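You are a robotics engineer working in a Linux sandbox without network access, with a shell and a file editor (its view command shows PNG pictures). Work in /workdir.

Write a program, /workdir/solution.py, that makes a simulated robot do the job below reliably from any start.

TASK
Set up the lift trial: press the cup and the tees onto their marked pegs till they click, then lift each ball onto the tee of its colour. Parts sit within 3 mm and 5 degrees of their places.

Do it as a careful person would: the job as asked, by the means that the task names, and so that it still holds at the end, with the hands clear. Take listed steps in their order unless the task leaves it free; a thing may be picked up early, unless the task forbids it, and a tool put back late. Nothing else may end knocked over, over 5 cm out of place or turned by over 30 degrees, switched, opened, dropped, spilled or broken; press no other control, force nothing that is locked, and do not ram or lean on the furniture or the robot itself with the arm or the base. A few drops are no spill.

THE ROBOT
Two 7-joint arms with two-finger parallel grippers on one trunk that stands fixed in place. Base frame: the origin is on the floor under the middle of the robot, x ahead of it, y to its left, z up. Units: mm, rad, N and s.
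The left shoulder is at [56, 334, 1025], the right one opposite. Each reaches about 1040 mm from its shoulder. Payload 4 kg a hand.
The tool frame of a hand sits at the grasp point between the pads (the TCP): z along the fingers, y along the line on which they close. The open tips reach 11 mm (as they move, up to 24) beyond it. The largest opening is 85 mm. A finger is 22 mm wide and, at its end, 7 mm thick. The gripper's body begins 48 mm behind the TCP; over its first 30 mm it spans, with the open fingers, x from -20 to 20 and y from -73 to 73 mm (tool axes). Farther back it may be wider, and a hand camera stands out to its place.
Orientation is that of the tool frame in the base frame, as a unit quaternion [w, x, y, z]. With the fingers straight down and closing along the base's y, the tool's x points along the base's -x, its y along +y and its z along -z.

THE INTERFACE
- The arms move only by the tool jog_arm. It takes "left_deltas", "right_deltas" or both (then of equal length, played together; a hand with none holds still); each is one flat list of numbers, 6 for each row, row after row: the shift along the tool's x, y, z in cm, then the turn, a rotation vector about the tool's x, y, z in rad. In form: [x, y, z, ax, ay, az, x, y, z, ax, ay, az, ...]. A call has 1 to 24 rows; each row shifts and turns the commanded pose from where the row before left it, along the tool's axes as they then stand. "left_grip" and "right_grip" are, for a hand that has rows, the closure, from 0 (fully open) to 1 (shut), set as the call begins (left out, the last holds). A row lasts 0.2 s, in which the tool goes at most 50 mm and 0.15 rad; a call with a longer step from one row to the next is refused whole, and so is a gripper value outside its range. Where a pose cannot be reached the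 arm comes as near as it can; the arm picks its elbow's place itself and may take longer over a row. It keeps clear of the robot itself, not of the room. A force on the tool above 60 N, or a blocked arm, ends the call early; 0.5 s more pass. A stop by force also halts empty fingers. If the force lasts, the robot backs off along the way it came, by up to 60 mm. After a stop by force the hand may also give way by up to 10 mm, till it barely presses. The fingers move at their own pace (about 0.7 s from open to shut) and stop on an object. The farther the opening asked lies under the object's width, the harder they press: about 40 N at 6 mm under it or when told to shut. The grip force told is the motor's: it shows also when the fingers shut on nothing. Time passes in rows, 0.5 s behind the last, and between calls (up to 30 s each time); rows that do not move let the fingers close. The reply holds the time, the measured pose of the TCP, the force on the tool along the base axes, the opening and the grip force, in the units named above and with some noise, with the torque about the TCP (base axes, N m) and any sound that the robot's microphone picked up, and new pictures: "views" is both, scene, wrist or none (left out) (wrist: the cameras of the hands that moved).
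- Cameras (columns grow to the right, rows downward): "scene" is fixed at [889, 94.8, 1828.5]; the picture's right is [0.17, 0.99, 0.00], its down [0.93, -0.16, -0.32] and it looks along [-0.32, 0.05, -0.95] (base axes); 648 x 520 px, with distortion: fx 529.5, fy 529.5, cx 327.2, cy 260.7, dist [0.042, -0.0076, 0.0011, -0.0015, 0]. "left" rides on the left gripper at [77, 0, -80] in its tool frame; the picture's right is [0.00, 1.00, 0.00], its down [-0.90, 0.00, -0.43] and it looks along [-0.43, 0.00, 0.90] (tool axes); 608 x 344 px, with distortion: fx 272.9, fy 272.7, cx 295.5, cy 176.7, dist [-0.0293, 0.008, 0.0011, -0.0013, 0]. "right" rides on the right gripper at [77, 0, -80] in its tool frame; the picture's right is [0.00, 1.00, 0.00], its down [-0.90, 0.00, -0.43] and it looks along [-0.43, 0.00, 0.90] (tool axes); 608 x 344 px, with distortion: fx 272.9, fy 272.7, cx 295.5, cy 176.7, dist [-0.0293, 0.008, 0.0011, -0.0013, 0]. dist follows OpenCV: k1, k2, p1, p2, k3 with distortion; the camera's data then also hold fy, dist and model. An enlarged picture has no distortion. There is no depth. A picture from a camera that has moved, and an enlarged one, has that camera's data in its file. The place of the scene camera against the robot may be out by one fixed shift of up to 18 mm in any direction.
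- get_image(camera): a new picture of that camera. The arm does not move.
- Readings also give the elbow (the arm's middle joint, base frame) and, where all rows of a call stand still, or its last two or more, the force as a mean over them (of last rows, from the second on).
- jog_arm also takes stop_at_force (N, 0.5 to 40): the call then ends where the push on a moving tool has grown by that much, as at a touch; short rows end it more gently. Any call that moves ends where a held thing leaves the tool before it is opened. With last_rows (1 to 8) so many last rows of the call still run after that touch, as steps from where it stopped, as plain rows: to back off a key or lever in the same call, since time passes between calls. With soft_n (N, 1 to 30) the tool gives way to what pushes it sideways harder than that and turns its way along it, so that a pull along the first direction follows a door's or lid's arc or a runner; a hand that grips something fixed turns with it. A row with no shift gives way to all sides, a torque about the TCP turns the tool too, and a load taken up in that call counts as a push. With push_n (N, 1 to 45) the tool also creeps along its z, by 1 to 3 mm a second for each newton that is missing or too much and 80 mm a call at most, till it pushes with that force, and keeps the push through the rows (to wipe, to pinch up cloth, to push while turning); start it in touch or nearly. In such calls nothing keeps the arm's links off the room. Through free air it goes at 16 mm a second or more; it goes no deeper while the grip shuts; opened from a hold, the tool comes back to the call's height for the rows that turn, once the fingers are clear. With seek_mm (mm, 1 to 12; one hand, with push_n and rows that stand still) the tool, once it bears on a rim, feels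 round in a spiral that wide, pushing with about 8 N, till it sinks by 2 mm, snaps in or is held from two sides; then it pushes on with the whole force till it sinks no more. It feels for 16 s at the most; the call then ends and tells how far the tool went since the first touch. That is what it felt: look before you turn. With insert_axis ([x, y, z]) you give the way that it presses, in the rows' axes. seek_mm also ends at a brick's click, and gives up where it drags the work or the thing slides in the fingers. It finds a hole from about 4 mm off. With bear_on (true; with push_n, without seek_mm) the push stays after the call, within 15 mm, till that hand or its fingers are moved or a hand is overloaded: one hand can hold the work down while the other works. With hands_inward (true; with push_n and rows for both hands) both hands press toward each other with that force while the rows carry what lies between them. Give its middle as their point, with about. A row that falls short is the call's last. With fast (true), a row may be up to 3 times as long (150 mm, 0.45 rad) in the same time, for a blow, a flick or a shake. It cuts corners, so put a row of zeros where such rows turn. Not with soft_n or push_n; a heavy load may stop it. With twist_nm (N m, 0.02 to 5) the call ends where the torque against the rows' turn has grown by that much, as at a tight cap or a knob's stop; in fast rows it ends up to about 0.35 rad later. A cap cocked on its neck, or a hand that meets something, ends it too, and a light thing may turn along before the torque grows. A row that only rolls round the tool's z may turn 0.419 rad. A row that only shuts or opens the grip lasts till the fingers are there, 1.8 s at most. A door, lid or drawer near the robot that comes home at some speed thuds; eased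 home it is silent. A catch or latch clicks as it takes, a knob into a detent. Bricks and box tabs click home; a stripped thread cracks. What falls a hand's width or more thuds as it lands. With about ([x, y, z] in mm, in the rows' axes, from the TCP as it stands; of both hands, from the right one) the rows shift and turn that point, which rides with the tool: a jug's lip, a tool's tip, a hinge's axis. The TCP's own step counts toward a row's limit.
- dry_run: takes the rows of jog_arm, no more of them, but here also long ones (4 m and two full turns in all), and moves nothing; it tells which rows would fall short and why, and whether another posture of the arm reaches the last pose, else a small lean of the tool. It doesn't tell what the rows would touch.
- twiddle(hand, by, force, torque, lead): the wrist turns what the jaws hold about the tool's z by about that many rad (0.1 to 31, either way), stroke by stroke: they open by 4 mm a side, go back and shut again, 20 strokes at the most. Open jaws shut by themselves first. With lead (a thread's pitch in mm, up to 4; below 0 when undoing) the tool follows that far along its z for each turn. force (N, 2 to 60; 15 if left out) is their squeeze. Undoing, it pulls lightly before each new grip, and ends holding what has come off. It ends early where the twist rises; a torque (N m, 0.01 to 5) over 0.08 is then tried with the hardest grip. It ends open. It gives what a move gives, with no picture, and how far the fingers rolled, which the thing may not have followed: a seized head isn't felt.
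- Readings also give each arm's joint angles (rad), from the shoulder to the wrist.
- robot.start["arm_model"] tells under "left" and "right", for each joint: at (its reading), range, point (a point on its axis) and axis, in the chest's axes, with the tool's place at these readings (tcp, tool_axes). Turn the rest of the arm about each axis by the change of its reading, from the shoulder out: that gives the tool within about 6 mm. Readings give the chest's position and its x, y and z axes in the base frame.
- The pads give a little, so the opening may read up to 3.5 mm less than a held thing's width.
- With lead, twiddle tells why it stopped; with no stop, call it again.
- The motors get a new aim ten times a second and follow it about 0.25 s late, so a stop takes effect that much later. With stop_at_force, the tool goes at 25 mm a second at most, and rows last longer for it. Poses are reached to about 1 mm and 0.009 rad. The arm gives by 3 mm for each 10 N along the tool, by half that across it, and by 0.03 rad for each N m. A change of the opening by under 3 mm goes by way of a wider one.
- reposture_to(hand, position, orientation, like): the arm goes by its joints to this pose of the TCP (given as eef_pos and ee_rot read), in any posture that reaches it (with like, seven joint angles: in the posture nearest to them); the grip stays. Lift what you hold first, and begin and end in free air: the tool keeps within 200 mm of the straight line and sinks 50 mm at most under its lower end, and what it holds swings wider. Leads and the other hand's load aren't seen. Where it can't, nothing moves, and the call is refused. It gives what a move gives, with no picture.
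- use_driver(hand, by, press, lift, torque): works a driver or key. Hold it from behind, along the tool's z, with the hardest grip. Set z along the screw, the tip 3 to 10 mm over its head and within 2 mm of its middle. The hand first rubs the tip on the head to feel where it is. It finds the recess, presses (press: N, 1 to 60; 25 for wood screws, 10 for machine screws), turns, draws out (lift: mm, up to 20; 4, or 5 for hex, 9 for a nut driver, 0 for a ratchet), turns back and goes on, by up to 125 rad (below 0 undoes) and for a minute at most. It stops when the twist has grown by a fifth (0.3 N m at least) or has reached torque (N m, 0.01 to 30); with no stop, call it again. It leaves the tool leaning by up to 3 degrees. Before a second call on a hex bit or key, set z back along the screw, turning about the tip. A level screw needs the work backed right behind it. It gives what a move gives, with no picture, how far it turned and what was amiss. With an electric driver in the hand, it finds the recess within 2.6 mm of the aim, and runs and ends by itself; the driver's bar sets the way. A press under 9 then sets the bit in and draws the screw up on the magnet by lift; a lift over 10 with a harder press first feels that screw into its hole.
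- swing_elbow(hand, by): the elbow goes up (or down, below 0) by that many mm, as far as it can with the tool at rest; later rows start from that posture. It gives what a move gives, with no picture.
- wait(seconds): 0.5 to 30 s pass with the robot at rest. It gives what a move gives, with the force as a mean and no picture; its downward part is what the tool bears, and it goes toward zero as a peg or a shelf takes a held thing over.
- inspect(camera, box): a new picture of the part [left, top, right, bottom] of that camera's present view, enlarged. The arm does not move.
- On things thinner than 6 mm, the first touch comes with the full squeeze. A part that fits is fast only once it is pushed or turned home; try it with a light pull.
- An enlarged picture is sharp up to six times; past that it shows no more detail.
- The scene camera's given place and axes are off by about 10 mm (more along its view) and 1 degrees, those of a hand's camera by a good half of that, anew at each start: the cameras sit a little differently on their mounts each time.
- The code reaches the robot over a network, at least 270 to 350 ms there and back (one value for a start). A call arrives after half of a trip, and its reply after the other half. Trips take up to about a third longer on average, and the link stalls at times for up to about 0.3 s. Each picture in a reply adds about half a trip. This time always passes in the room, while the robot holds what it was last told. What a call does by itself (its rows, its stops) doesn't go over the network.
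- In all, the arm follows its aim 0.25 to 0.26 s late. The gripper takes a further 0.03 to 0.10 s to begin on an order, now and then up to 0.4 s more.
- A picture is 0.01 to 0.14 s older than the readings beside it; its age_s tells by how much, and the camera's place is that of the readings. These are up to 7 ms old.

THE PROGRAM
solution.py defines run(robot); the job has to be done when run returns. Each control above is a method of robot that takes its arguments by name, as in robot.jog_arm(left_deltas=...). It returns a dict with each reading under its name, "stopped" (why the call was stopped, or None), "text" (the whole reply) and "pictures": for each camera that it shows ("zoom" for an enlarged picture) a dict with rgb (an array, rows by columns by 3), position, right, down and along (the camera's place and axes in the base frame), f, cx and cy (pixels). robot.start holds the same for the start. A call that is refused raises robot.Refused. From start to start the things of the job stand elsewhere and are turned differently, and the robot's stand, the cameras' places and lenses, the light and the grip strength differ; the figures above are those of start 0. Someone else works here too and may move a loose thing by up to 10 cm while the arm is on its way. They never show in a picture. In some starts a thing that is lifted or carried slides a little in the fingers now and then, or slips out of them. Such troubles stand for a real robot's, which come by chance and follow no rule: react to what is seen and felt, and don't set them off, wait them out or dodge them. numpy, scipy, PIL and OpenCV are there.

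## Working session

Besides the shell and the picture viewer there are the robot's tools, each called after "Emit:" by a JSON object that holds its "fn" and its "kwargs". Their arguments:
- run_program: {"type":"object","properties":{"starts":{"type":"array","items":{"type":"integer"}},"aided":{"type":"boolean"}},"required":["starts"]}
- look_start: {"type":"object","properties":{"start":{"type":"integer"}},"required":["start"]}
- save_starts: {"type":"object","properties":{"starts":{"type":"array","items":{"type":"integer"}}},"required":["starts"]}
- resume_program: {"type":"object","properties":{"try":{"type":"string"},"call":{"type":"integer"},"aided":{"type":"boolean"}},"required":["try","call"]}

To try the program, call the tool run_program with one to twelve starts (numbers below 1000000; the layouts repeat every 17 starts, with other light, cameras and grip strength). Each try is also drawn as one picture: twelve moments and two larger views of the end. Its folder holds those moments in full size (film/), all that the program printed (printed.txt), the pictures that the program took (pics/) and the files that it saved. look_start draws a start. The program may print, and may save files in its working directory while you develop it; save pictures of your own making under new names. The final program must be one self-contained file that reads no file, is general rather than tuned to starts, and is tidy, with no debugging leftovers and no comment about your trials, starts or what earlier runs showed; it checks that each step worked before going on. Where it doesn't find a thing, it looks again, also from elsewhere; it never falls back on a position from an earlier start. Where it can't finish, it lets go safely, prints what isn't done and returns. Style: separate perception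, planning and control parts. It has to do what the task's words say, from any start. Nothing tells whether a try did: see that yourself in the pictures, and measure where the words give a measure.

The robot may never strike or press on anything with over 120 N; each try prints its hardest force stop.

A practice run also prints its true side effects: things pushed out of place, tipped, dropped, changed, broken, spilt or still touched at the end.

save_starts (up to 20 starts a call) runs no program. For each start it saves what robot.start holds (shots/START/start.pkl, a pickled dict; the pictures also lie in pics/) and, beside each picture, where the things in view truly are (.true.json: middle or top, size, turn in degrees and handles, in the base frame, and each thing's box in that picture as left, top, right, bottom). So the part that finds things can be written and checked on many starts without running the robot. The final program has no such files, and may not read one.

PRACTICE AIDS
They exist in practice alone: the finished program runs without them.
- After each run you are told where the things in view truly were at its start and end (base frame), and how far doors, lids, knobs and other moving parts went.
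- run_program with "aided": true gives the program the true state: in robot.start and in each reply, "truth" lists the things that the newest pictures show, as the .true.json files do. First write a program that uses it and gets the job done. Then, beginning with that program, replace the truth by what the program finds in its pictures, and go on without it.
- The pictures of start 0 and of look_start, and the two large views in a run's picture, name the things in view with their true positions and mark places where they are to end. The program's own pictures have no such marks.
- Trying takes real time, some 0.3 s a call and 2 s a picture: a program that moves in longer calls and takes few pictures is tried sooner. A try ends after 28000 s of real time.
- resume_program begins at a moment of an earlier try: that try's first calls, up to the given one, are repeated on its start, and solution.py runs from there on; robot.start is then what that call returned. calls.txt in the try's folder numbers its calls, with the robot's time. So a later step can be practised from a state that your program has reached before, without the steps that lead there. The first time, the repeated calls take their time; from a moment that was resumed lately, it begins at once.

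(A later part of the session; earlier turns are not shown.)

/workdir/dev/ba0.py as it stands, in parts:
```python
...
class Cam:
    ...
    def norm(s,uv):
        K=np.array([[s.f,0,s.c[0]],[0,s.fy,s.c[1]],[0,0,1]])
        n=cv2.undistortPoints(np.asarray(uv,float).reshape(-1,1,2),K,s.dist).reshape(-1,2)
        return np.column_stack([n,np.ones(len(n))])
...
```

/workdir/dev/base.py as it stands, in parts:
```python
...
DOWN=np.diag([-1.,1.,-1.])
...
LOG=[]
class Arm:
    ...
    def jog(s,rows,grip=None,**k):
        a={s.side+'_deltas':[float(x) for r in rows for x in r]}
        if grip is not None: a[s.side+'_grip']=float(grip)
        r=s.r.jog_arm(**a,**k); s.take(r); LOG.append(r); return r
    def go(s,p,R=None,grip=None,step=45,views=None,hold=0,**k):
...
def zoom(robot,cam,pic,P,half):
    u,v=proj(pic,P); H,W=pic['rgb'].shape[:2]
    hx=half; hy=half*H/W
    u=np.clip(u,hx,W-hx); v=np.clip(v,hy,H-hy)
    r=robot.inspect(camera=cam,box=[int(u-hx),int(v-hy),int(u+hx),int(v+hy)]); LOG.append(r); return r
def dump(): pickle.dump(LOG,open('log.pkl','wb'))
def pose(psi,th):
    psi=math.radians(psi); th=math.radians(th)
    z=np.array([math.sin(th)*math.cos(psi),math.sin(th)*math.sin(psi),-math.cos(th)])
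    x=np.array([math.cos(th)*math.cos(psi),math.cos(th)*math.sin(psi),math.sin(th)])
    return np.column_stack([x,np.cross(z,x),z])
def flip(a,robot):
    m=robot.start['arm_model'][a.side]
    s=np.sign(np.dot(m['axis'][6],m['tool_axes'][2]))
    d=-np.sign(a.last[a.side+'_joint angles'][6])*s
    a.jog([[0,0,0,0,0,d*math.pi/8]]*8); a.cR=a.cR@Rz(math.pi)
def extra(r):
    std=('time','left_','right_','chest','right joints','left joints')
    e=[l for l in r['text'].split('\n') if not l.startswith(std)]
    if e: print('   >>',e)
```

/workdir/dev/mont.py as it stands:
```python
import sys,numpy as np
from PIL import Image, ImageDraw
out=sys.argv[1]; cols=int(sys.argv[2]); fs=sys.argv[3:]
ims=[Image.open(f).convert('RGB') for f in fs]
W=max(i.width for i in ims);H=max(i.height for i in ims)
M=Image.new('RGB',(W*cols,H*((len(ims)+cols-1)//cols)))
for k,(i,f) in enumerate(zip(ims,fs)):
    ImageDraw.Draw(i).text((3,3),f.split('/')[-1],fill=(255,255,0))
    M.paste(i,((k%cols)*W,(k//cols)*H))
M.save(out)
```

View /workdir/v/a.png

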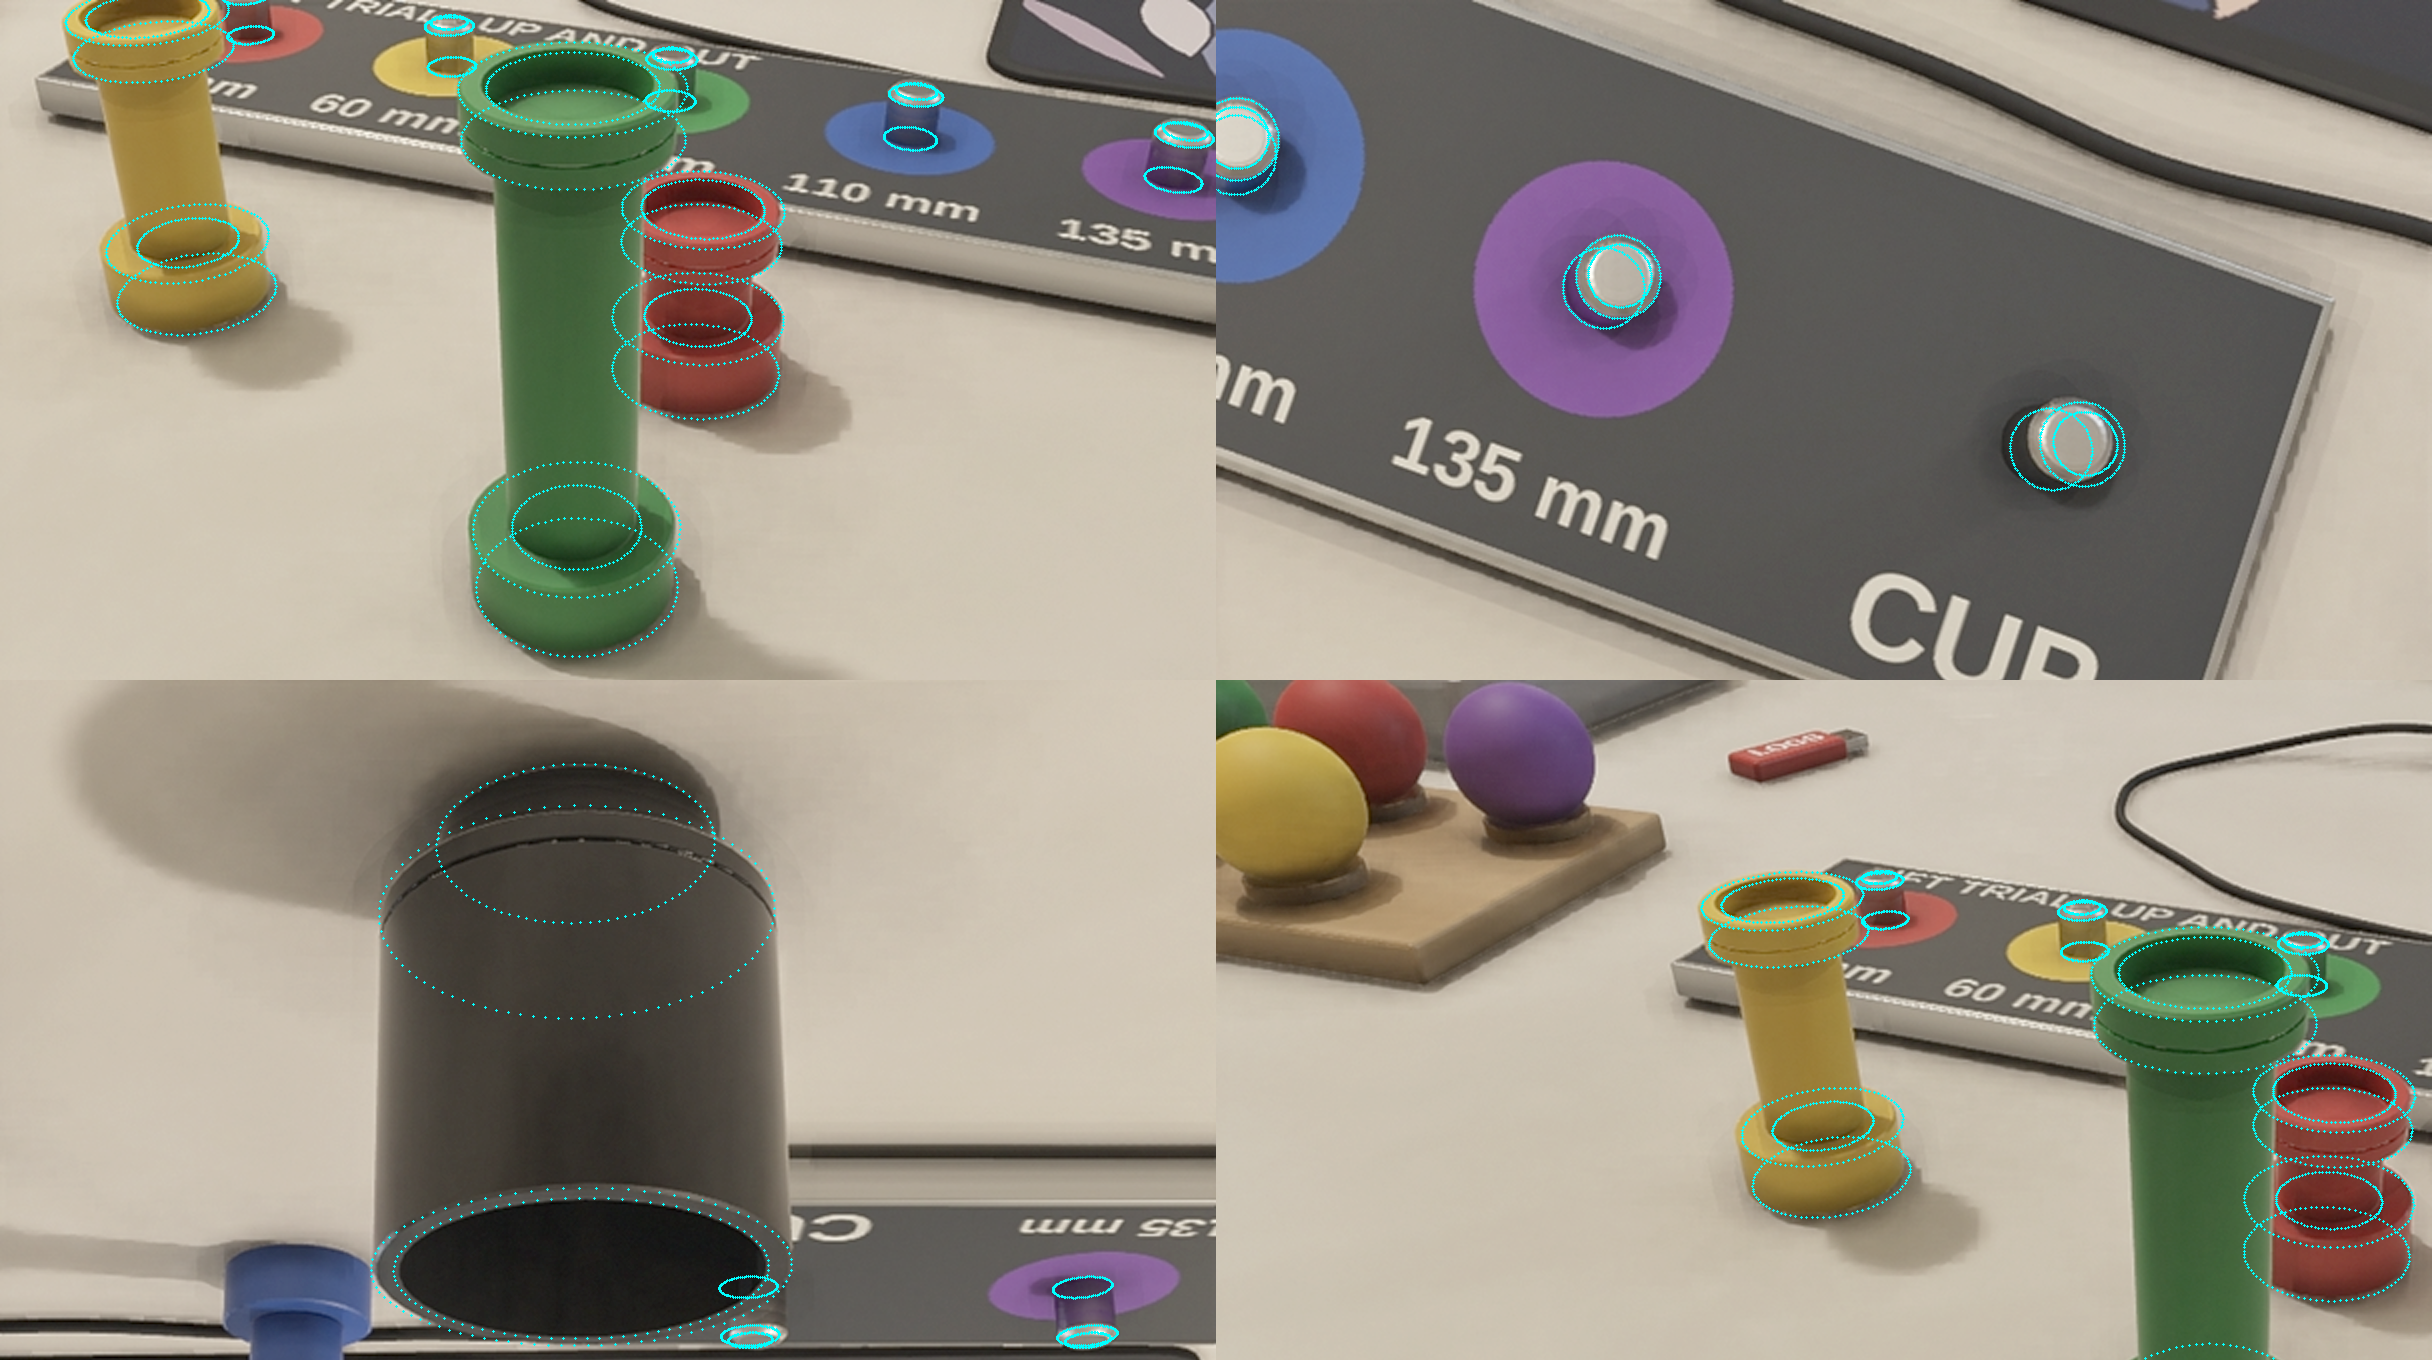

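```bash
cd /workdir; cat >> dev/base.py <<'E'
def mv(a,p,R=None,tol=None,**k):
    R=a.R if R is None else R
    a.cp=a.p.copy(); a.cR=a.R.copy(); r=a.go(p,R,**k); extra(r)
    for i in range(3):
        if tol is None or r['stopped'] or np.linalg.norm(a.p-p)<tol: break
        a.cp=a.p.copy(); a.cR=a.R.copy(); r=a.go(p,R,hold=1); extra(r)
    return r
def snap(robot,cam):
    r=robot.get_image(camera=cam); LOG.append(r); return r
def tr(r,n):
    for t in r.get('truth',[]):
        if t['name']==n: print('   truth',t)
E
cat dev/base.py > solution.py; cat >> solution.py <<'E'
PEG={'red tee':(746.65,156.9),'yellow tee':(746.4,98.8),'green tee':(746.2,40.8),'blue tee':(746,-17.3),'purple tee':(745.75,-75.3),'catch cup':(745.5,-143.3)}
def run(robot):
    T={t['name']:t for t in robot.start['truth']}
    a=Arm(robot,'right'); a.cR=DOWN
    flip(a,robot)
    for n,psi,psi2,mode in [('catch cup',0,15,'step'),('green tee',30,25,'step'),('red tee',20,30,'seek'),('yellow tee',35,30,'push'),('blue tee',10,10,'seekoff'),('purple tee',0,10,'seek')]:
        print('=====',n,mode)
        t=T[n]; H=t['size'][2]; c=np.array(t['centre'][:2]); cup=n=='catch cup'
        gz=H-8 if cup else H+2
        R=pose(psi,30); R2=pose(psi2,30); w=56 if cup else 28
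        mv(a,[*c,950],R,grip=1-(w+24)/85)
        mv(a,[*c,730+gz+35],R,tol=0.7)
        r=snap(robot,'right'); tr(r,n)
        mv(a,[*c,730+gz],R,tol=0.7)
        r=a.jog([[0]*6],grip=1,views='wrist'); print('grip',r['right_finger_gap'],r['right_grip_force'],a.p,r['right_wrist_force'],r['time']); tr(r,n); extra(r)
        off=np.array([*c,730.])-a.p; off[:2]=0
        hz=730+gz+(75 if n=='red tee' else 50)
        r=mv(a,[*c,hz],R,views='wrist',hold=2); tr(r,n)
        zoom(robot,'right',r['pictures']['right'],a.p+[0,0,-10],110)
        pg=np.array(PEG[n])
        if n in('blue tee','purple tee'):
            mv(a,[*c,730+gz+130],R); mv(a,[*(pg-[45,0]),730+gz+130],R2)
        r=mv(a,[*(pg-[45,0]),hz],R2,views='wrist',hold=2); tr(r,n)
        zoom(robot,'right',r['pictures']['right'],a.p+[0,0,-10],110)
        if mode=='seekoff': pg=pg+[2.5,-1]
        r=mv(a,[*pg,753-off[2]+15],R2)
        r=mv(a,[*pg,753-off[2]+3],R2,tol=0.6)
        r=snap(robot,'right'); tr(r,n)
        dn=a.R.T@[0,0,-1.]
        if mode=='step':
            for i in range(20):
                r=a.jog([list(dn*0.15)+[0,0,0]]+[[0]*6]*2); print(i,np.round(a.p+off,1),r['right_wrist_force'],r['right_moment'],r['right_finger_gap'],r['stopped']); extra(r)
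                if r['right_wrist_force'][2]>35 or r['stopped']: break
        elif mode=='push':
            r=a.jog([[0]*6]*12,push_n=30,insert_axis=list(dn)); print(np.round(a.p+off,1),r['right_wrist_force'],r['right_moment'],r['right_finger_gap'],r['stopped'],r['time']); extra(r)
        else:
            r=a.jog([[0]*6]*4,push_n=30,seek_mm=4,insert_axis=list(dn)); print(np.round(a.p+off,1),r['right_wrist_force'],r['right_moment'],r['right_finger_gap'],r['stopped'],r['time']); extra(r)
        print(r.keys())
        r=snap(robot,'right'); tr(r,n)
        r=a.jog([[0]*6],grip=1-(w+16)/85); print('open',a.p+off,r['right_wrist_force'],r['right_finger_gap'])
        r=mv(a,a.p+[0,0,40],views='wrist'); tr(r,n)
        r=mv(a,[*a.p[:2],950])
    dump()
E
```

```text
(no output)
```

Emit:
{"fn": "run_program", "kwargs": {"starts": [0], "aided": true}}

```text
start 0: the program ran to its end; ended at 257 s after 187 calls; force stops 0; side effects: none; picture: runs/005_start0/film.png
truly, at the start (base frame, mm): trial board middle [743.0, 7.0, 741.0], turned -90.0 degrees; practice ball middle [765.0, 347.0, 764.0], turned -177.0 degrees; practice ball middle [709.0, 314.0, 764.0], turned -177.0 degrees; practice ball middle [762.0, 407.0, 764.0], turned -177.0 degrees; practice ball middle [706.0, 374.0, 764.0], turned -177.0 degrees; practice ball middle [769.0, 287.0, 764.0], turned -177.0 degrees; red tee middle [655.0, 6.0, 748.0], turned -80.0 degrees; yellow tee middle [646.0, 111.0, 760.0], turned -110.0 degrees; green tee middle [591.0, 6.0, 773.0], turned -73.0 degrees; blue tee middle [764.0, -241.0, 785.0], turned -106.0 degrees; purple tee middle [696.0, -318.0, 798.0], turned -60.0 degrees; catch cup middle [602.0, -185.0, 763.0], turned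 -98.0 degrees
truly, at the end (base frame, mm): trial board middle [743.0, 7.0, 741.0], turned -90.0 degrees; practice ball middle [765.0, 347.0, 764.0], turned -177.0 degrees; practice ball middle [709.0, 314.0, 764.0], turned -177.0 degrees; practice ball middle [762.0, 407.0, 764.0], turned -177.0 degrees; practice ball middle [706.0, 374.0, 764.0], turned -177.0 degrees; practice ball middle [769.0, 287.0, 764.0], turned -177.0 degrees; red tee middle [747.0, 157.0, 759.0], turned -71.0 degrees; yellow tee middle [747.0, 99.0, 772.0], turned -114.0 degrees; green tee middle [747.0, 41.0, 784.0], turned -79.0 degrees; blue tee middle [747.0, -17.0, 796.0], turned -106.0 degrees; purple tee middle [746.0, -75.0, 809.0], turned -50.0 degrees; catch cup middle [746.0, -143.0, 774.0], turned -83.0 degrees; gamepad plug middle [973.0, 39.0, 742.0], turned 13.0 degrees; gamepad cord middle [934.0, -240.0, 733.0]; space bar middle [1048.0, -127.0, 750.0], slid to -0.0 (shut 0.0, open 1.0); laptop middle [1063.0, -129.0, 741.0], turned -77.0 degrees
truly, parts that move: space bar slides from 0 (shut) to 1 (open) mm: -0 at the start, -0 to -0 on the way, -0 at the end
0.0026 -0.0022  0.0023] t 245.3 F [-0.8, 0.5, -0.5] gap 28.0 39.9 q [0.796, 0.915, 0.813, 1.293, -0.84, 0.702, 0.332] None
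go right [745.8 -75.3 893.5] -> [746.6 -74.9 892.7] rot err [-0.0084  0.0008  0.0037] t 246.6 F [-0.4, 0.1, -0.8] gap 28.0 39.6 q [0.799, 0.923, 0.819, 1.281, -0.833, 0.707, 0.321] None
go right [745.8 -75.3 893.5] -> [746.5 -74.9 894.8] rot err [ 0.0022 -0.0022 -0.004 ] t 247.8 F [-0.2, 0.5, -0.1] gap 28.0 39.6 q [0.799, 0.92, 0.819, 1.285, -0.836, 0.705, 0.314] None
go right [745.8 -75.3 893.5] -> [745.7 -75.1 893.4] rot err [ 0.0022 -0.0022 -0.004 ] t 249.0 F [-0.8, 0.9, -0.3] gap 28.0 39.6 q [0.799, 0.92, 0.817, 1.29, -0.838, 0.7, 0.318] None
   truth {'name': 'purple tee', 'centre': [745.0, -75.0, 823.0], 'size': [32.0, 32.0, 135.0], 'yaw': -50.0, 'tilt': 0, 'foot_top_z': [756.0, 891.0]}
[747.3 -75.1 741.3] [-1.2, -1.2, 1.2] [-0.03, 0.03, 0.02] 28.0 stopped in row 4 (right hand): it sank and bears again, or is held from two sides; the commanded pose is now the measured one 252.8
   >> ['the right tool went since the first touch: [1.7, 0.4, -0.8]', 'heard: snap', 'stopped in row 4 (right hand): it sank and bears again, or is held from two sides; the commanded pose is now the measured one']
dict_keys(['stopped', 'text', 'time', 'left_eef_pos', 'left_ee_rot', 'left_wrist_force', 'left_mean force', 'left_moment', 'left_finger_gap', 'left_grip_force', 'left_joint angles', 'left_elbow', 'right_eef_pos', 'right_ee_rot', 'right_wrist_force', 'right_mean force', 'right_moment', 'right_finger_gap', 'right_grip_force', 'right_joint angles', 'right_elbow', "right joints allow a turn about the tool's z of", 'the right tool went since the first touch', 'chest position', 'chest axes', 'heard', 'stopped in row 4 (right hand)', 'truth', 'pictures'])
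   truth {'name': 'purple tee', 'centre': [746.0, -75.0, 809.0], 'size': [32.0, 32.0, 135.0], 'yaw': -50.0, 'tilt': 0, 'foot_top_z': [741.0, 876.0]}
open [748.2 -75.  740.3] [0.0, -0.9, -0.3] 44.1
go right [748.2 -75.  917.8] -> [748.2 -74.9 917.6] rot err [ 0.0004  0.002  -0.0019] t 255.7 F [1.5, 0.4, 0.2] gap 44.1 0.0 q [0.796, 0.894, 0.826, 1.248, -0.784, 0.75, 0.272] None
   truth {'name': 'purple tee', 'centre': [746.0, -75.0, 809.0], 'size': [32.0, 32.0, 135.0], 'yaw': -50.0, 'tilt': 0, 'foot_top_z': [741.0, 876.0]}
go right [748.2 -74.9 950. ] -> [748.6 -74.2 950.5] rot err [-0.0005 -0.      0.0019] t 256.9 F [0.4, 0.7, 0.3] gap 44.1 0.0 q [0.798, 0.864, 0.852, 1.197, -0.744, 0.824, 0.232] None
```

```bash
cd /workdir; grep -v "^go right\|^dict_keys" runs/005_start0/printed.txt | sed "s/'size'.*'yaw'/yaw/; s/{'name': //" | cut -c1-210;  ls runs/005_start0/pics | grep png | tr '\n' ' '
```

```text
===== catch cup step
   truth 'catch cup', 'centre': [602.0, -185.0, 763.0], yaw: -98.0, 'tilt': 0, 'foot_top_z': [730.0, 796.0]}
grip 55.2 39.3 [ 602.1 -185.1  787.1] [-0.3, 0.7, -0.4] 18.0
   truth 'catch cup', 'centre': [602.0, -185.0, 763.0], yaw: -98.0, 'tilt': 0, 'foot_top_z': [730.0, 796.0]}
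   truth 'catch cup', 'centre': [603.0, -184.0, 814.0], yaw: -98.0, 'tilt': 0, 'foot_top_z': [781.0, 847.0]}
   truth 'catch cup', 'centre': [703.0, -144.0, 815.0], yaw: -83.0, 'tilt': 0, 'foot_top_z': [782.0, 848.0]}
   truth 'catch cup', 'centre': [746.0, -143.0, 789.0], yaw: -83.0, 'tilt': 0, 'foot_top_z': [756.0, 822.0]}
0 [ 745.6 -142.9  753.9] [0.4, 0.0, 0.6] [0.03, 0.01, -0.02] 55.2 None
1 [ 745.6 -143.   753. ] [-0.5, -0.3, -0.3] [-0.03, 0.02, 0.01] 55.2 None
2 [ 745.9 -142.9  751.7] [0.6, 0.7, -0.5] [-0.02, -0.02, 0.0] 55.2 None
3 [ 746.  -142.1  750.5] [0.0, -1.8, 1.1] [-0.1, 0.0, -0.02] 55.2 None
4 [ 745.8 -142.9  750.1] [-1.8, -1.8, 4.7] [-0.13, 0.08, -0.01] 55.2 None
5 [ 745.9 -142.7  745.7] [-0.7, -3.2, -0.7] [-0.14, -0.03, -0.01] 55.2 None
6 [ 746.  -142.7  745.4] [-1.3, -3.4, 1.1] [-0.17, 0.05, -0.06] 55.2 None
7 [ 745.2 -143.   743.6] [2.1, -1.4, 0.8] [-0.06, -0.1, -0.01] 55.2 None
8 [ 745.6 -142.8  742. ] [0.6, -3.0, 0.2] [-0.08, -0.01, 0.0] 55.2 None
9 [ 745.7 -142.8  741.8] [-0.5, -2.7, 0.8] [-0.12, 0.02, 0.01] 55.2 None
10 [ 745.7 -143.6  740.7] [-0.2, -3.6, 2.2] [0.02, 0.1, 0.05] 55.2 None
   >> ['heard: snap']
11 [ 745.7 -143.6  740.7] [-2.0, -4.0, 5.9] [0.0, 0.14, 0.03] 55.2 None
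12 [ 745.7 -143.6  740.8] [-0.1, -3.5, 6.6] [-0.01, 0.18, 0.07] 55.2 None
13 [ 745.7 -143.6  740.8] [-2.3, -3.8, 9.2] [-0.03, 0.25, 0.09] 55.2 None
14 [ 745.7 -143.6  740.8] [-1.7, -4.1, 10.0] [-0.01, 0.22, 0.03] 55.2 None
15 [ 745.6 -143.6  740.8] [-3.1, -3.9, 12.4] [-0.1, 0.24, 0.09] 55.2 None
16 [ 745.7 -143.6  740.8] [-5.7, -3.8, 14.7] [-0.13, 0.23, 0.07] 55.2 None
17 [ 745.6 -143.6  740.8] [-5.6, -5.3, 16.5] [-0.08, 0.28, 0.04] 55.2 None
18 [ 745.7 -143.6  740.8] [-7.4, -5.2, 19.2] [-0.14, 0.26, 0.1] 55.2 None
19 [ 745.6 -143.6  740.7] [-10.2, -4.4, 21.9] [-0.1, 0.28, 0.06] 55.2 None
   truth 'catch cup', 'centre': [746.0, -143.0, 774.0], yaw: -83.0, 'tilt': 0, 'foot_top_z': [741.0, 807.0]}
open [ 745.6 -143.5  740.8] [0.6, 0.3, -0.3] 71.9
   truth 'catch cup', 'centre': [746.0, -143.0, 774.0], yaw: -83.0, 'tilt': 0, 'foot_top_z': [741.0, 807.0]}
===== green tee step
   truth 'green tee', 'centre': [591.0, 6.0, 773.0], yaw: -73.0, 'tilt': 0, 'foot_top_z': [730.0, 815.0]}
grip 27.2 40.1 [590.6   6.5 816.5] [0.0, -0.1, 0.2] 74.5
   truth 'green tee', 'centre': [591.0, 7.0, 773.0], yaw: -73.0, 'tilt': 0, 'foot_top_z': [730.0, 815.0]}
   truth 'green tee', 'centre': [593.0, 3.0, 823.0], yaw: -73.0, 'tilt': 0, 'foot_top_z': [780.0, 866.0]}
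   truth 'green tee', 'centre': [702.0, 42.0, 823.0], yaw: -78.0, 'tilt': 1, 'foot_top_z': [780.0, 866.0]}
   truth 'green tee', 'centre': [746.0, 42.0, 798.0], yaw: -78.0, 'tilt': 0, 'foot_top_z': [756.0, 841.0]}
0 [745.8  41.3 754.6] [0.5, -0.3, -1.0] [0.0, -0.01, -0.03] 27.2 None
1 [745.5  41.3 753.3] [0.1, -0.2, -0.7] [-0.01, -0.04, -0.03] 27.2 None
2 [745.7  40.6 751.2] [-0.5, -0.1, 0.3] [0.01, 0.01, -0.03] 27.2 None
3 [746.1  40.4 750.5] [1.2, 0.1, 0.3] [0.0, -0.01, -0.03] 27.2 None
4 [746.5  40.4 747.9] [1.0, -0.3, -0.2] [0.03, -0.06, 0.01] 27.2 None
5 [746.6  40.5 748.3] [0.5, -0.9, 0.2] [0.01, -0.08, -0.01] 27.2 None
6 [746.   40.5 747.2] [1.2, -0.3, -0.8] [-0.03, -0.14, -0.04] 27.2 None
7 [746.2  40.8 744.5] [1.3, -0.3, -0.8] [0.03, -0.1, -0.04] 27.2 None
8 [746.3  40.8 744.6] [1.2, -0.2, 0.0] [-0.03, -0.01, -0.02] 27.2 None
9 [746.3  40.6 742.4] [0.1, 0.3, -0.3] [-0.01, -0.01, -0.01] 27.2 None
10 [746.1  41.  742.2] [1.3, -1.4, 1.3] [-0.1, -0.14, 0.0] 27.2 None
11 [746.2  41.  742. ] [0.1, -2.5, 2.6] [-0.14, -0.07, 0.01] 27.2 None
12 [746.2  40.5 741.2] [0.1, -2.6, 3.2] [-0.08, 0.01, 0.02] 27.2 None
   >> ['heard: snap']
13 [746.2  40.5 741.2] [-1.4, -2.1, 5.0] [-0.15, 0.04, -0.01] 27.2 None
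14 [746.2  40.5 741.2] [-4.6, -4.6, 8.6] [-0.12, 0.0, 0.04] 27.2 None
15 [746.2  40.5 741.1] [-4.8, -4.9, 9.2] [-0.11, 0.01, 0.04] 27.2 None
16 [746.2  40.5 741.1] [-7.1, -6.2, 12.1] [-0.15, 0.08, 0.0] 27.2 None
17 [746.2  40.5 741.1] [-7.5, -5.4, 14.7] [-0.2, 0.1, 0.0] 27.2 None
18 [746.2  40.5 741.1] [-7.2, -6.2, 16.5] [-0.19, 0.13, 0.02] 27.2 None
19 [746.3  40.5 741. ] [-9.8, -6.8, 18.1] [-0.13, 0.1, 0.03] 27.2 None
   truth 'green tee', 'centre': [747.0, 41.0, 784.0], yaw: -78.0, 'tilt': 0, 'foot_top_z': [741.0, 826.0]}
open [746.1  40.5 740.9] [-0.4, -0.4, -1.0] 44.0
   truth 'green tee', 'centre': [747.0, 41.0, 784.0], yaw: -78.0, 'tilt': 0, 'foot_top_z': [741.0, 826.0]}
===== red tee seek
   truth 'red tee', 'centre': [655.0, 6.0, 748.0], yaw: -80.0, 'tilt': 0, 'foot_top_z': [730.0, 765.0]}
grip 30.7 39.4 [655.4   6.1 766.8] [0.5, 0.4, -0.1] 132.8
   truth 'red tee', 'centre': [655.0, 6.0, 748.0], yaw: -80.0, 'tilt': 0, 'foot_top_z': [730.0, 765.0]}
   truth 'red tee', 'centre': [655.0, 5.0, 823.0], yaw: -81.0, 'tilt': 0, 'foot_top_z': [805.0, 840.0]}
   truth 'red tee', 'centre': [700.0, 161.0, 817.0], yaw: -70.0, 'tilt': 0, 'foot_top_z': [800.0, 835.0]}
   truth 'red tee', 'centre': [747.0, 156.0, 773.0], yaw: -71.0, 'tilt': 0, 'foot_top_z': [756.0, 791.0]}
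[747.2 156.9 740.9] [-0.5, 0.0, 0.6] [-0.01, -0.02, -0.01] 30.7 stopped in row 4 (right hand): it sank and bears again, or is held from two sides; the commanded pose is now the measured one 147.2
   >> ['the right tool went since the first touch: [-0.3, -0.1, -0.8]', 'heard: snap', 'stopped in row 4 (right hand): it sank and bears again, or is held from two sides; the commanded pose is now the measured 
   truth 'red tee', 'centre': [747.0, 157.0, 759.0], yaw: -71.0, 'tilt': 0, 'foot_top_z': [741.0, 776.0]}
open [747.3 157.  740.2] [0.0, -0.4, -0.2] 44.3
   truth 'red tee', 'centre': [747.0, 157.0, 759.0], yaw: -71.0, 'tilt': 0, 'foot_top_z': [741.0, 776.0]}
===== yellow tee push
   truth 'yellow tee', 'centre': [646.0, 111.0, 760.0], yaw: -110.0, 'tilt': 0, 'foot_top_z': [730.0, 790.0]}
grip 27.0 39.3 [646.3 111.  791.3] [0.3, -0.2, 0.6] 165.0
   truth 'yellow tee', 'centre': [646.0, 111.0, 760.0], yaw: -110.0, 'tilt': 0, 'foot_top_z': [730.0, 790.0]}
   truth 'yellow tee', 'centre': [648.0, 109.0, 810.0], yaw: -109.0, 'tilt': 0, 'foot_top_z': [780.0, 840.0]}
   truth 'yellow tee', 'centre': [700.0, 99.0, 813.0], yaw: -114.0, 'tilt': 0, 'foot_top_z': [783.0, 843.0]}
   truth 'yellow tee', 'centre': [746.0, 100.0, 786.0], yaw: -114.0, 'tilt': 1, 'foot_top_z': [756.0, 816.0]}
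[748.4 100.5 750.5] [-9.8, -3.9, 29.2] [-1.11, 0.01, -0.36] 27.0 None 179.6
   truth 'yellow tee', 'centre': [748.0, 100.0, 781.0], yaw: -115.0, 'tilt': 2, 'foot_top_z': [750.0, 811.0]}
open [748.4 100.8 750.2] [0.1, 0.3, 0.0] 44.3
   truth 'yellow tee', 'centre': [747.0, 99.0, 772.0], yaw: -114.0, 'tilt': 0, 'foot_top_z': [742.0, 802.0]}
===== blue tee seekoff
   truth 'blue tee', 'centre': [764.0, -241.0, 785.0], yaw: -106.0, 'tilt': 0, 'foot_top_z': [730.0, 840.0]}
grip 27.7 39.0 [ 762.7 -241.   842.1] [0.2, 0.9, -0.4] 198.7
   truth 'blue tee', 'centre': [764.0, -241.0, 785.0], yaw: -106.0, 'tilt': 0, 'foot_top_z': [730.0, 840.0]}
   truth 'blue tee', 'centre': [764.0, -243.0, 835.0], yaw: -106.0, 'tilt': 0, 'foot_top_z': [780.0, 890.0]}
   truth 'blue tee', 'centre': [703.0, -14.0, 836.0], yaw: -106.0, 'tilt': 0, 'foot_top_z': [781.0, 891.0]}
   truth 'blue tee', 'centre': [749.0, -18.0, 810.0], yaw: -106.0, 'tilt': 0, 'foot_top_z': [755.0, 865.0]}
[745.6 -17.5 740.9] [-5.4, -0.6, 1.5] [-0.02, -0.01, -0.01] 27.7 stopped in row 4 (right hand): it sank and bears again, or is held from two sides; the commanded pose is now the measured one 217.1
   >> ['the right tool went since the first touch: [-2.3, 0.1, -0.8]', 'heard: snap', 'stopped in row 4 (right hand): it sank and bears again, or is held from two sides; the commanded pose is now the measured o
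   truth 'blue tee', 'centre': [747.0, -17.0, 796.0], yaw: -106.0, 'tilt': 0, 'foot_top_z': [741.0, 851.0]}
open [745.6 -17.5 740.9] [-0.3, 0.0, 0.2] 44.6
   truth 'blue tee', 'centre': [747.0, -17.0, 796.0], yaw: -106.0, 'tilt': 0, 'foot_top_z': [741.0, 851.0]}
===== purple tee seek
   truth 'purple tee', 'centre': [696.0, -318.0, 798.0], yaw: -60.0, 'tilt': 0, 'foot_top_z': [730.0, 865.0]}
grip 28.0 39.7 [ 696.5 -317.9  867.5] [1.2, 0.0, -1.2] 234.9
   truth 'purple tee', 'centre': [696.0, -318.0, 798.0], yaw: -60.0, 'tilt': 0, 'foot_top_z': [730.0, 865.0]}
   truth 'purple tee', 'centre': [696.0, -317.0, 848.0], yaw: -59.0, 'tilt': 0, 'foot_top_z': [781.0, 916.0]}
   truth 'purple tee', 'centre': [699.0, -75.0, 844.0], yaw: -50.0, 'tilt': 0, 'foot_top_z': [777.0, 912.0]}
   truth 'purple tee', 'centre': [745.0, -75.0, 823.0], yaw: -50.0, 'tilt': 0, 'foot_top_z': [756.0, 891.0]}
[747.3 -75.1 741.3] [-1.2, -1.2, 1.2] [-0.03, 0.03, 0.02] 28.0 stopped in row 4 (right hand): it sank and bears again, or is held from two sides; the commanded pose is now the measured one 252.8
   >> ['the right tool went since the first touch: [1.7, 0.4, -0.8]', 'heard: snap', 'stopped in row 4 (right hand): it sank and bears again, or is held from two sides; the commanded pose is now the measured on
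   truth 'purple tee', 'centre': [746.0, -75.0, 809.0], yaw: -50.0, 'tilt': 0, 'foot_top_z': [741.0, 876.0]}
open [748.2 -75.  740.3] [0.0, -0.9, -0.3] 44.1
   truth 'purple tee', 'centre': [746.0, -75.0, 809.0], yaw: -50.0, 'tilt': 0, 'foot_top_z': [741.0, 876.0]}
000_left.png 000_right.png 000_scene.png 009_right.png 015_right.png 016_right.png 017_zoom.png 018_right.png 020_zoom.png 024_right.png 050_right.png 053_right.png 059_right.png 065_right.png 066_right.png 068_zoom.png 069_right.png 070_zoom.png 077_right.png 103_right.png 106_right.png 113_right.png 117_right.png 119_right.png 120_zoom.png 121_right.png 122_zoom.png 128_right.png 130_right.png 133_right.png 141_right.png 145_right.png 146_right.png 148_zoom.png 149_right.png 150_zoom.png 156_right.png 159_right.png 161_right.png 167_right.png 172_right.png 174_right.png 175_zoom.png 178_right.png 179_zoom.png 186_right.png 188_right.png 190_right.png 198_right.png 201_right.png 203_right.png 204_zoom.png 207_right.png 208_zoom.png 215_right.png 217_right.png 219_right.png 
```

```bash
cd /workdir/runs/005_start0/pics; python3 ../../../dev/mont.py /workdir/v/a.png 3 009_right.png 016_right.png 018_right.png 020_zoom.png 059_right.png 069_right.png 070_zoom.png 121_right.png 122_zoom.png 207_right.png 208_zoom.png 217_right.png
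```

```text
(no output)
```

View /workdir/v/a.png

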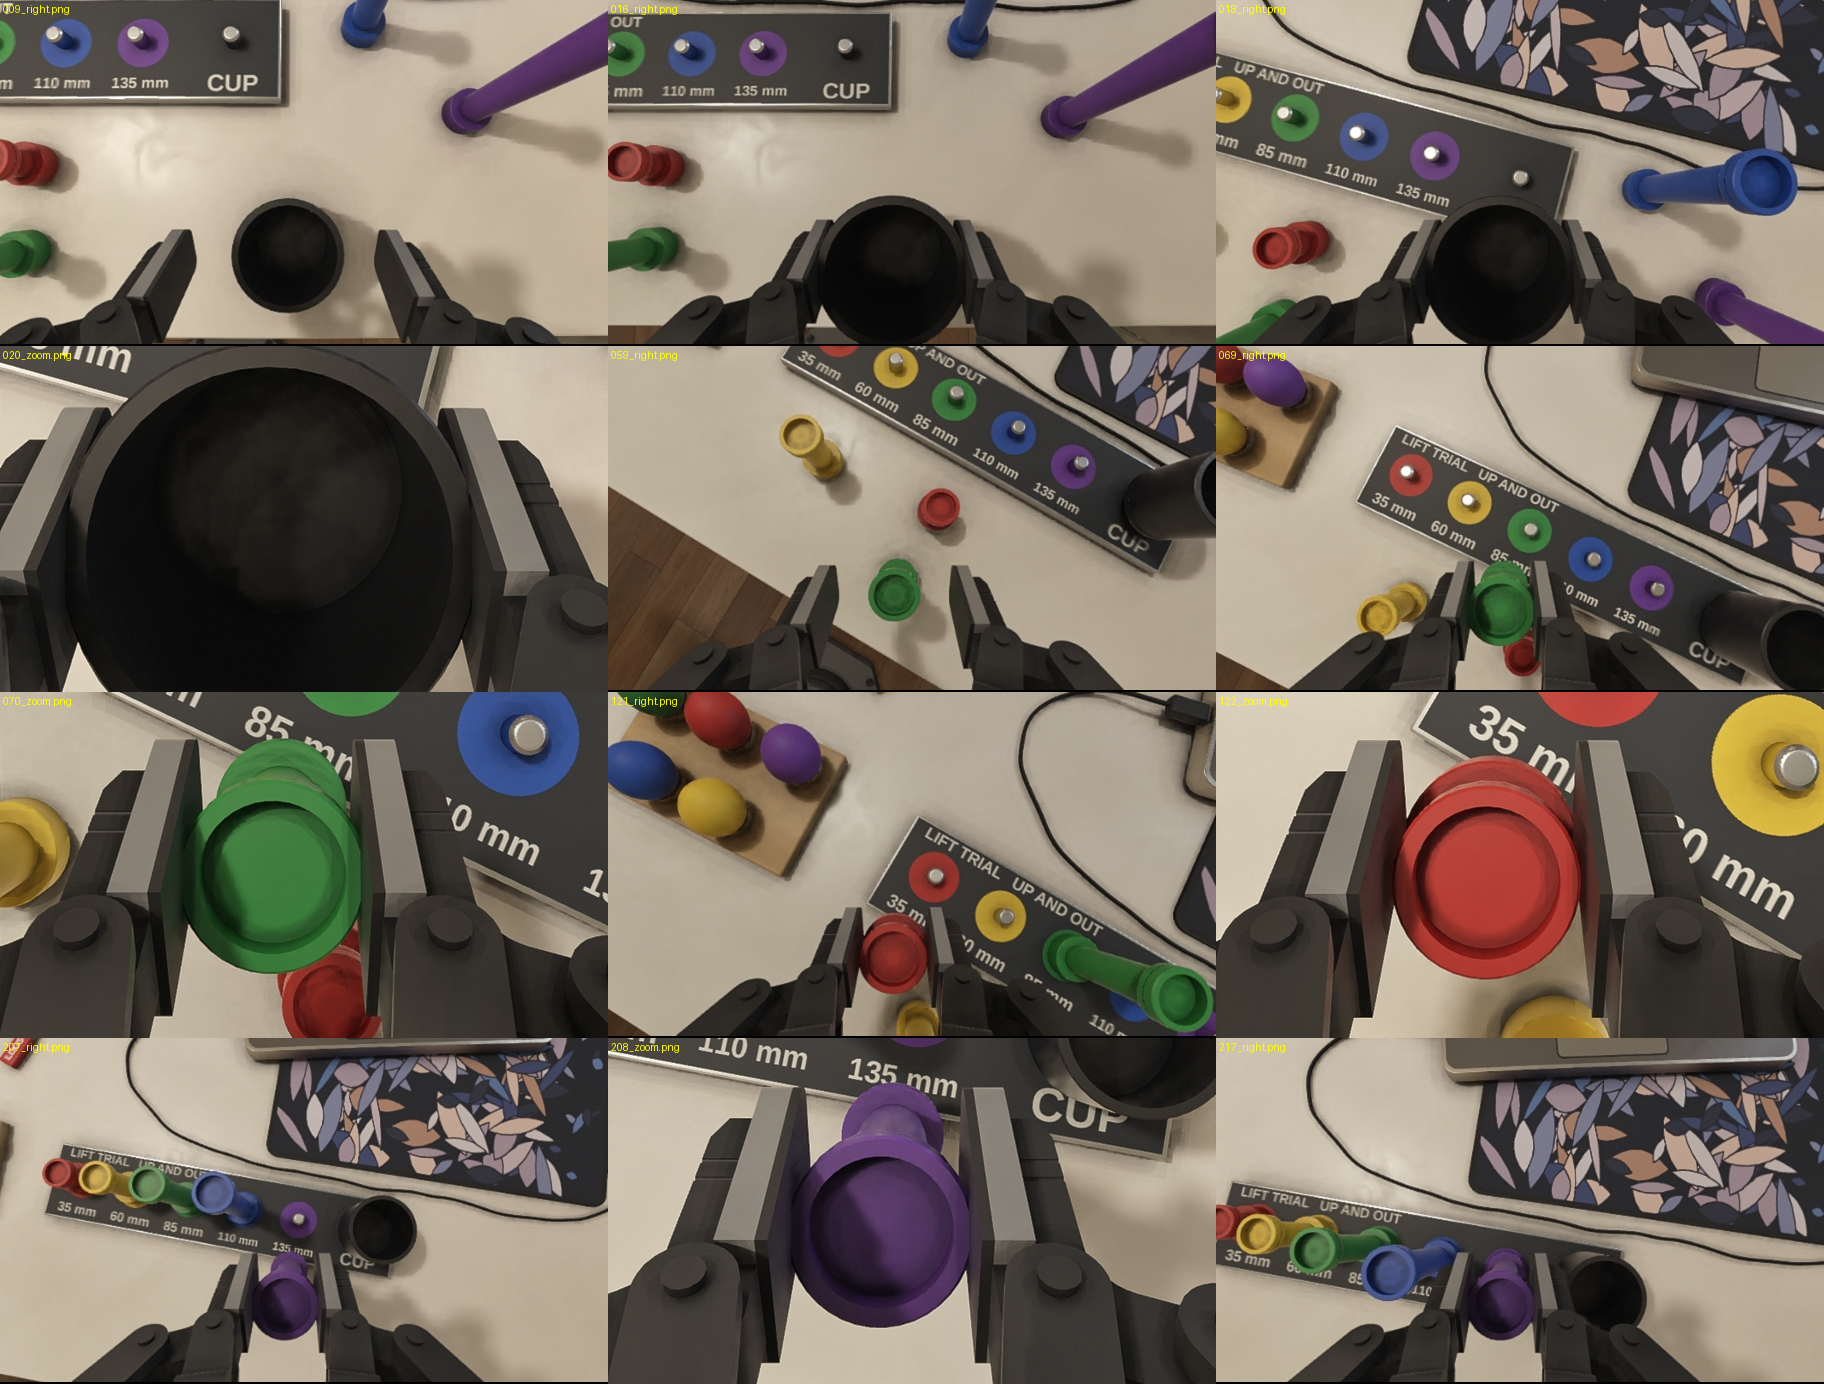

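```bash
cd /workdir; cat dev/base.py > solution.py; cat >> solution.py <<'E'
PEG={'red':(746.65,156.9),'yellow':(746.4,98.8),'green':(746.2,40.8),'blue':(746,-17.3),'purple':(745.75,-75.3)}
BALL={'red':(765,347),'yellow':(709,314),'green':(762,407),'blue':(706,374),'purple':(769,287)}
def run(robot):
    a=Arm(robot,'right'); b=Arm(robot,'left'); b.cR=DOWN
    mv(a,[620,-150,1000],pose(0,0))
    flip(b,robot)
    mv(b,[600,400,1000],pose(-20,50))
    mv(b,[620,120,1000],pose(-75,100))
    for R in (pose(0,0),pose(90,0)):
        mv(a,[620,-150,1000],R,hold=2)
        for g in (0,1-56/85,1-40/85,1-28/85):
            a.jog([[0]*6]*4,grip=g)
            r=snap(robot,'left'); 
            if g==0: zoom(robot,'left',r['pictures']['left'],a.p+[0,0,120],300)
            zoom(robot,'left',r['pictures']['left'],a.p+[0,0,40],130)
    mv(a,[520,-300,1000],pose(0,20))
    mv(b,[650,330,950],pose(0,30))
    for i,c in enumerate(PEG):
        p=np.array([*BALL[c],764.]); R=pose(0,30); R2=pose(-30,30)
        mv(b,[*p[:2],900],R,grip=1-54/85)
        r=mv(b,p+[0,0,50],R,tol=1); r=snap(robot,'left')
        r=mv(b,p+[0,0,4],R,tol=1)
        r=b.jog([[0]*6],grip=[1,1-37/85,1-35/85,1,1][i],views='wrist'); print('grip',r['left_finger_gap'],r['left_grip_force'],b.p,r['left_wrist_force']); extra(r)
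        top=741.3+35+25*i
        r=mv(b,[*p[:2],top+70],R,views='wrist',hold=3); print(r['left_mean force'])
        q=np.array([*PEG[c],top+16.7+4])
        mv(b,q+[0,0,50],R2,views='wrist')
        mv(b,q+[0,0,4],R2,tol=1)
        dn=b.R.T@[0,0,-1.]
        r=b.jog([list(dn*0.15)+[0,0,0]]*8,stop_at_force=2.5,views='wrist'); print('touch',b.p-q,r['left_wrist_force'],r['stopped']); extra(r)
        r=b.jog([[0]*6],grip=1-50/85); print(r['left_finger_gap']); extra(r)
        r=mv(b,b.p+[0,0,50],views='wrist')
        print([t['centre'] for t in r['truth'] if t['name']=='practice ball'])
    mv(b,[600,300,1000],pose(-20,30),views='both')
    dump()
E
```

```text
(no output)
```

Emit:
{"fn": "resume_program", "kwargs": {"try": "005_start0", "call": 187, "aided": true}}

```text
start 0: the program ran to its end; ended at 430 s after 122 calls; force stops 0; side effects: none; picture: runs/006_start0/film.png
truly, at the start (base frame, mm): trial board middle [743.0, 7.0, 741.0], turned -90.0 degrees; practice ball middle [765.0, 347.0, 764.0], turned -177.0 degrees; practice ball middle [709.0, 314.0, 764.0], turned -177.0 degrees; practice ball middle [762.0, 407.0, 764.0], turned -177.0 degrees; practice ball middle [706.0, 374.0, 764.0], turned -177.0 degrees; practice ball middle [769.0, 287.0, 764.0], turned -177.0 degrees; red tee middle [655.0, 6.0, 748.0], turned -80.0 degrees; yellow tee middle [646.0, 111.0, 760.0], turned -110.0 degrees; green tee middle [591.0, 6.0, 773.0], turned -73.0 degrees; blue tee middle [764.0, -241.0, 785.0], turned -106.0 degrees; purple tee middle [696.0, -318.0, 798.0], turned -60.0 degrees; catch cup middle [602.0, -185.0, 763.0], turned -98.0 degrees
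truly, at the end (base frame, mm): trial board middle [743.0, 7.0, 741.0], turned -90.0 degrees; practice ball middle [747.0, 157.0, 793.0], turned 154.0 degrees; practice ball middle [747.0, 99.0, 818.0], turned 151.0 degrees; practice ball middle [747.0, 41.0, 843.0], turned 153.0 degrees; practice ball middle [747.0, -17.0, 868.0], turned 149.0 degrees; practice ball middle [746.0, -75.0, 893.0], turned 152.0 degrees; red tee middle [747.0, 157.0, 759.0], turned -71.0 degrees; yellow tee middle [747.0, 99.0, 771.0], turned -117.0 degrees; green tee middle [747.0, 41.0, 784.0], turned -79.0 degrees; blue tee middle [747.0, -17.0, 796.0], turned -106.0 degrees; purple tee middle [746.0, -75.0, 809.0], turned -50.0 degrees; catch cup middle [746.0, -143.0, 774.0], turned -83.0 degrees; ball rest middle [737.0, 346.0, 738.0], turned -87.0 degrees; usb stick middle [886.0, 275.0, 734.0], turned -110.0 degrees; table tennis ball middle [885.0, 420.0, 754.0], turned 179.0 degrees; table tennis ball middle [870.0, 485.0, 754.0], turned -15.0 degrees
truly, parts that move: space bar slides from 0 (shut) to 1 (open) mm: -0 at the start, -0 to -0 on the way, -0 at the end
] t 406.5 F [-0.1, -0.7, -0.7] gap 54.0 0.1 q [0.021, 0.958, -0.089, 1.438, 0.382, 0.237, -0.398] None
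go left [769. 287. 768.] -> [768.8 286.5 767.1] rot err [-0.0004 -0.0022 -0.0063] t 407.7 F [0.8, 0.0, -0.7] gap 54.0 0.0 q [0.035, 0.96, -0.072, 1.445, 0.384, 0.23, -0.407] None
go left [769. 287. 768.] -> [768.9 287.6 768.2] rot err [-0.001  -0.0022  0.0039] t 409.0 F [-0.2, -0.1, -0.8] gap 54.0 0.1 q [0.038, 0.958, -0.066, 1.443, 0.38, 0.232, -0.414] None
grip 39.8 38.2 [768.8 287.6 768.2] [0.2, -0.3, -0.2]
go left [769.  287.  946.3] -> [769.3 284.6 947.4] rot err [ 0.0014 -0.0003  0.0024] t 413.4 F [-0.4, 0.4, -0.6] gap 39.8 38.5 q [-0.042, 0.716, -0.229, 1.295, 0.335, 0.642, -0.312] None
[-0.28, -0.08, 0.61]
go left [745.8 -75.3 947. ] -> [745.4 -71.5 945.6] rot err [ 0.0008 -0.0042  0.0008] t 416.9 F [-0.3, -0.3, -0.4] gap 39.8 38.8 q [0.398, 0.939, -0.361, 0.876, 0.401, 0.848, -0.204] None
go left [745.8 -75.3 901. ] -> [742.9 -75.1 898.8] rot err [0.0016 0.0061 0.0001] t 418.3 F [0.6, -0.1, -0.3] gap 39.8 38.8 q [0.405, 0.981, -0.337, 0.937, 0.41, 0.754, -0.232] None
go left [745.8 -75.3 901. ] -> [746.8 -75.3 901.2] rot err [-0.001  -0.0037  0.0003] t 419.5 F [-0.3, 0.4, 0.9] gap 39.8 38.5 q [0.407, 0.983, -0.335, 0.929, 0.412, 0.752, -0.229] None
go left [745.8 -75.3 901. ] -> [746.5 -75.9 901.5] rot err [0.0016 0.0061 0.0001] t 420.8 F [0.8, -0.1, -0.6] gap 39.8 38.8 q [0.407, 0.99, -0.34, 0.909, 0.408, 0.773, -0.222] None
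go left [745.8 -75.3 901. ] -> [745.6 -75.9 900.3] rot err [-0.001  -0.0037  0.0003] t 422.0 F [0.1, -0.7, -0.2] gap 39.8 38.7 q [0.408, 0.981, -0.333, 0.932, 0.414, 0.749, -0.232] None
touch [ 0.75 -0.5   0.3 ] [-0.6, 0.3, 0.5] stopped in row 6 (left hand): the force on the tool changed by as much as was asked; the commanded pose now lies on the row's line, as far along as the tool got
   >> ["stopped in row 6 (left hand): the force on the tool changed by as much as was asked; the commanded pose now lies on the row's line, as far along as the tool got"]
50.3
go left [746.6 -76.  947.4] -> [746.8 -76.2 947.3] rot err [0.0024 0.0014 0.0004] t 426.7 F [0.1, -0.3, 1.0] gap 50.3 0.0 q [0.41, 0.948, -0.349, 0.848, 0.389, 0.866, -0.197] None
[[747.0, 157.0, 793.0], [747.0, 99.0, 818.0], [747.0, 41.0, 843.0], [747.0, -17.0, 868.0], [746.0, -75.0, 893.0]]
go left [ 600  300 1000] -> [595.3 296.4 999.3] rot err [ 0.0007 -0.0024 -0.0043] t 430.0 F [0.6, 0.4, 0.7] gap 50.2 0.1 q [-0.536, 0.363, -0.644, 1.803, 0.101, 0.543, 0.258] None
```

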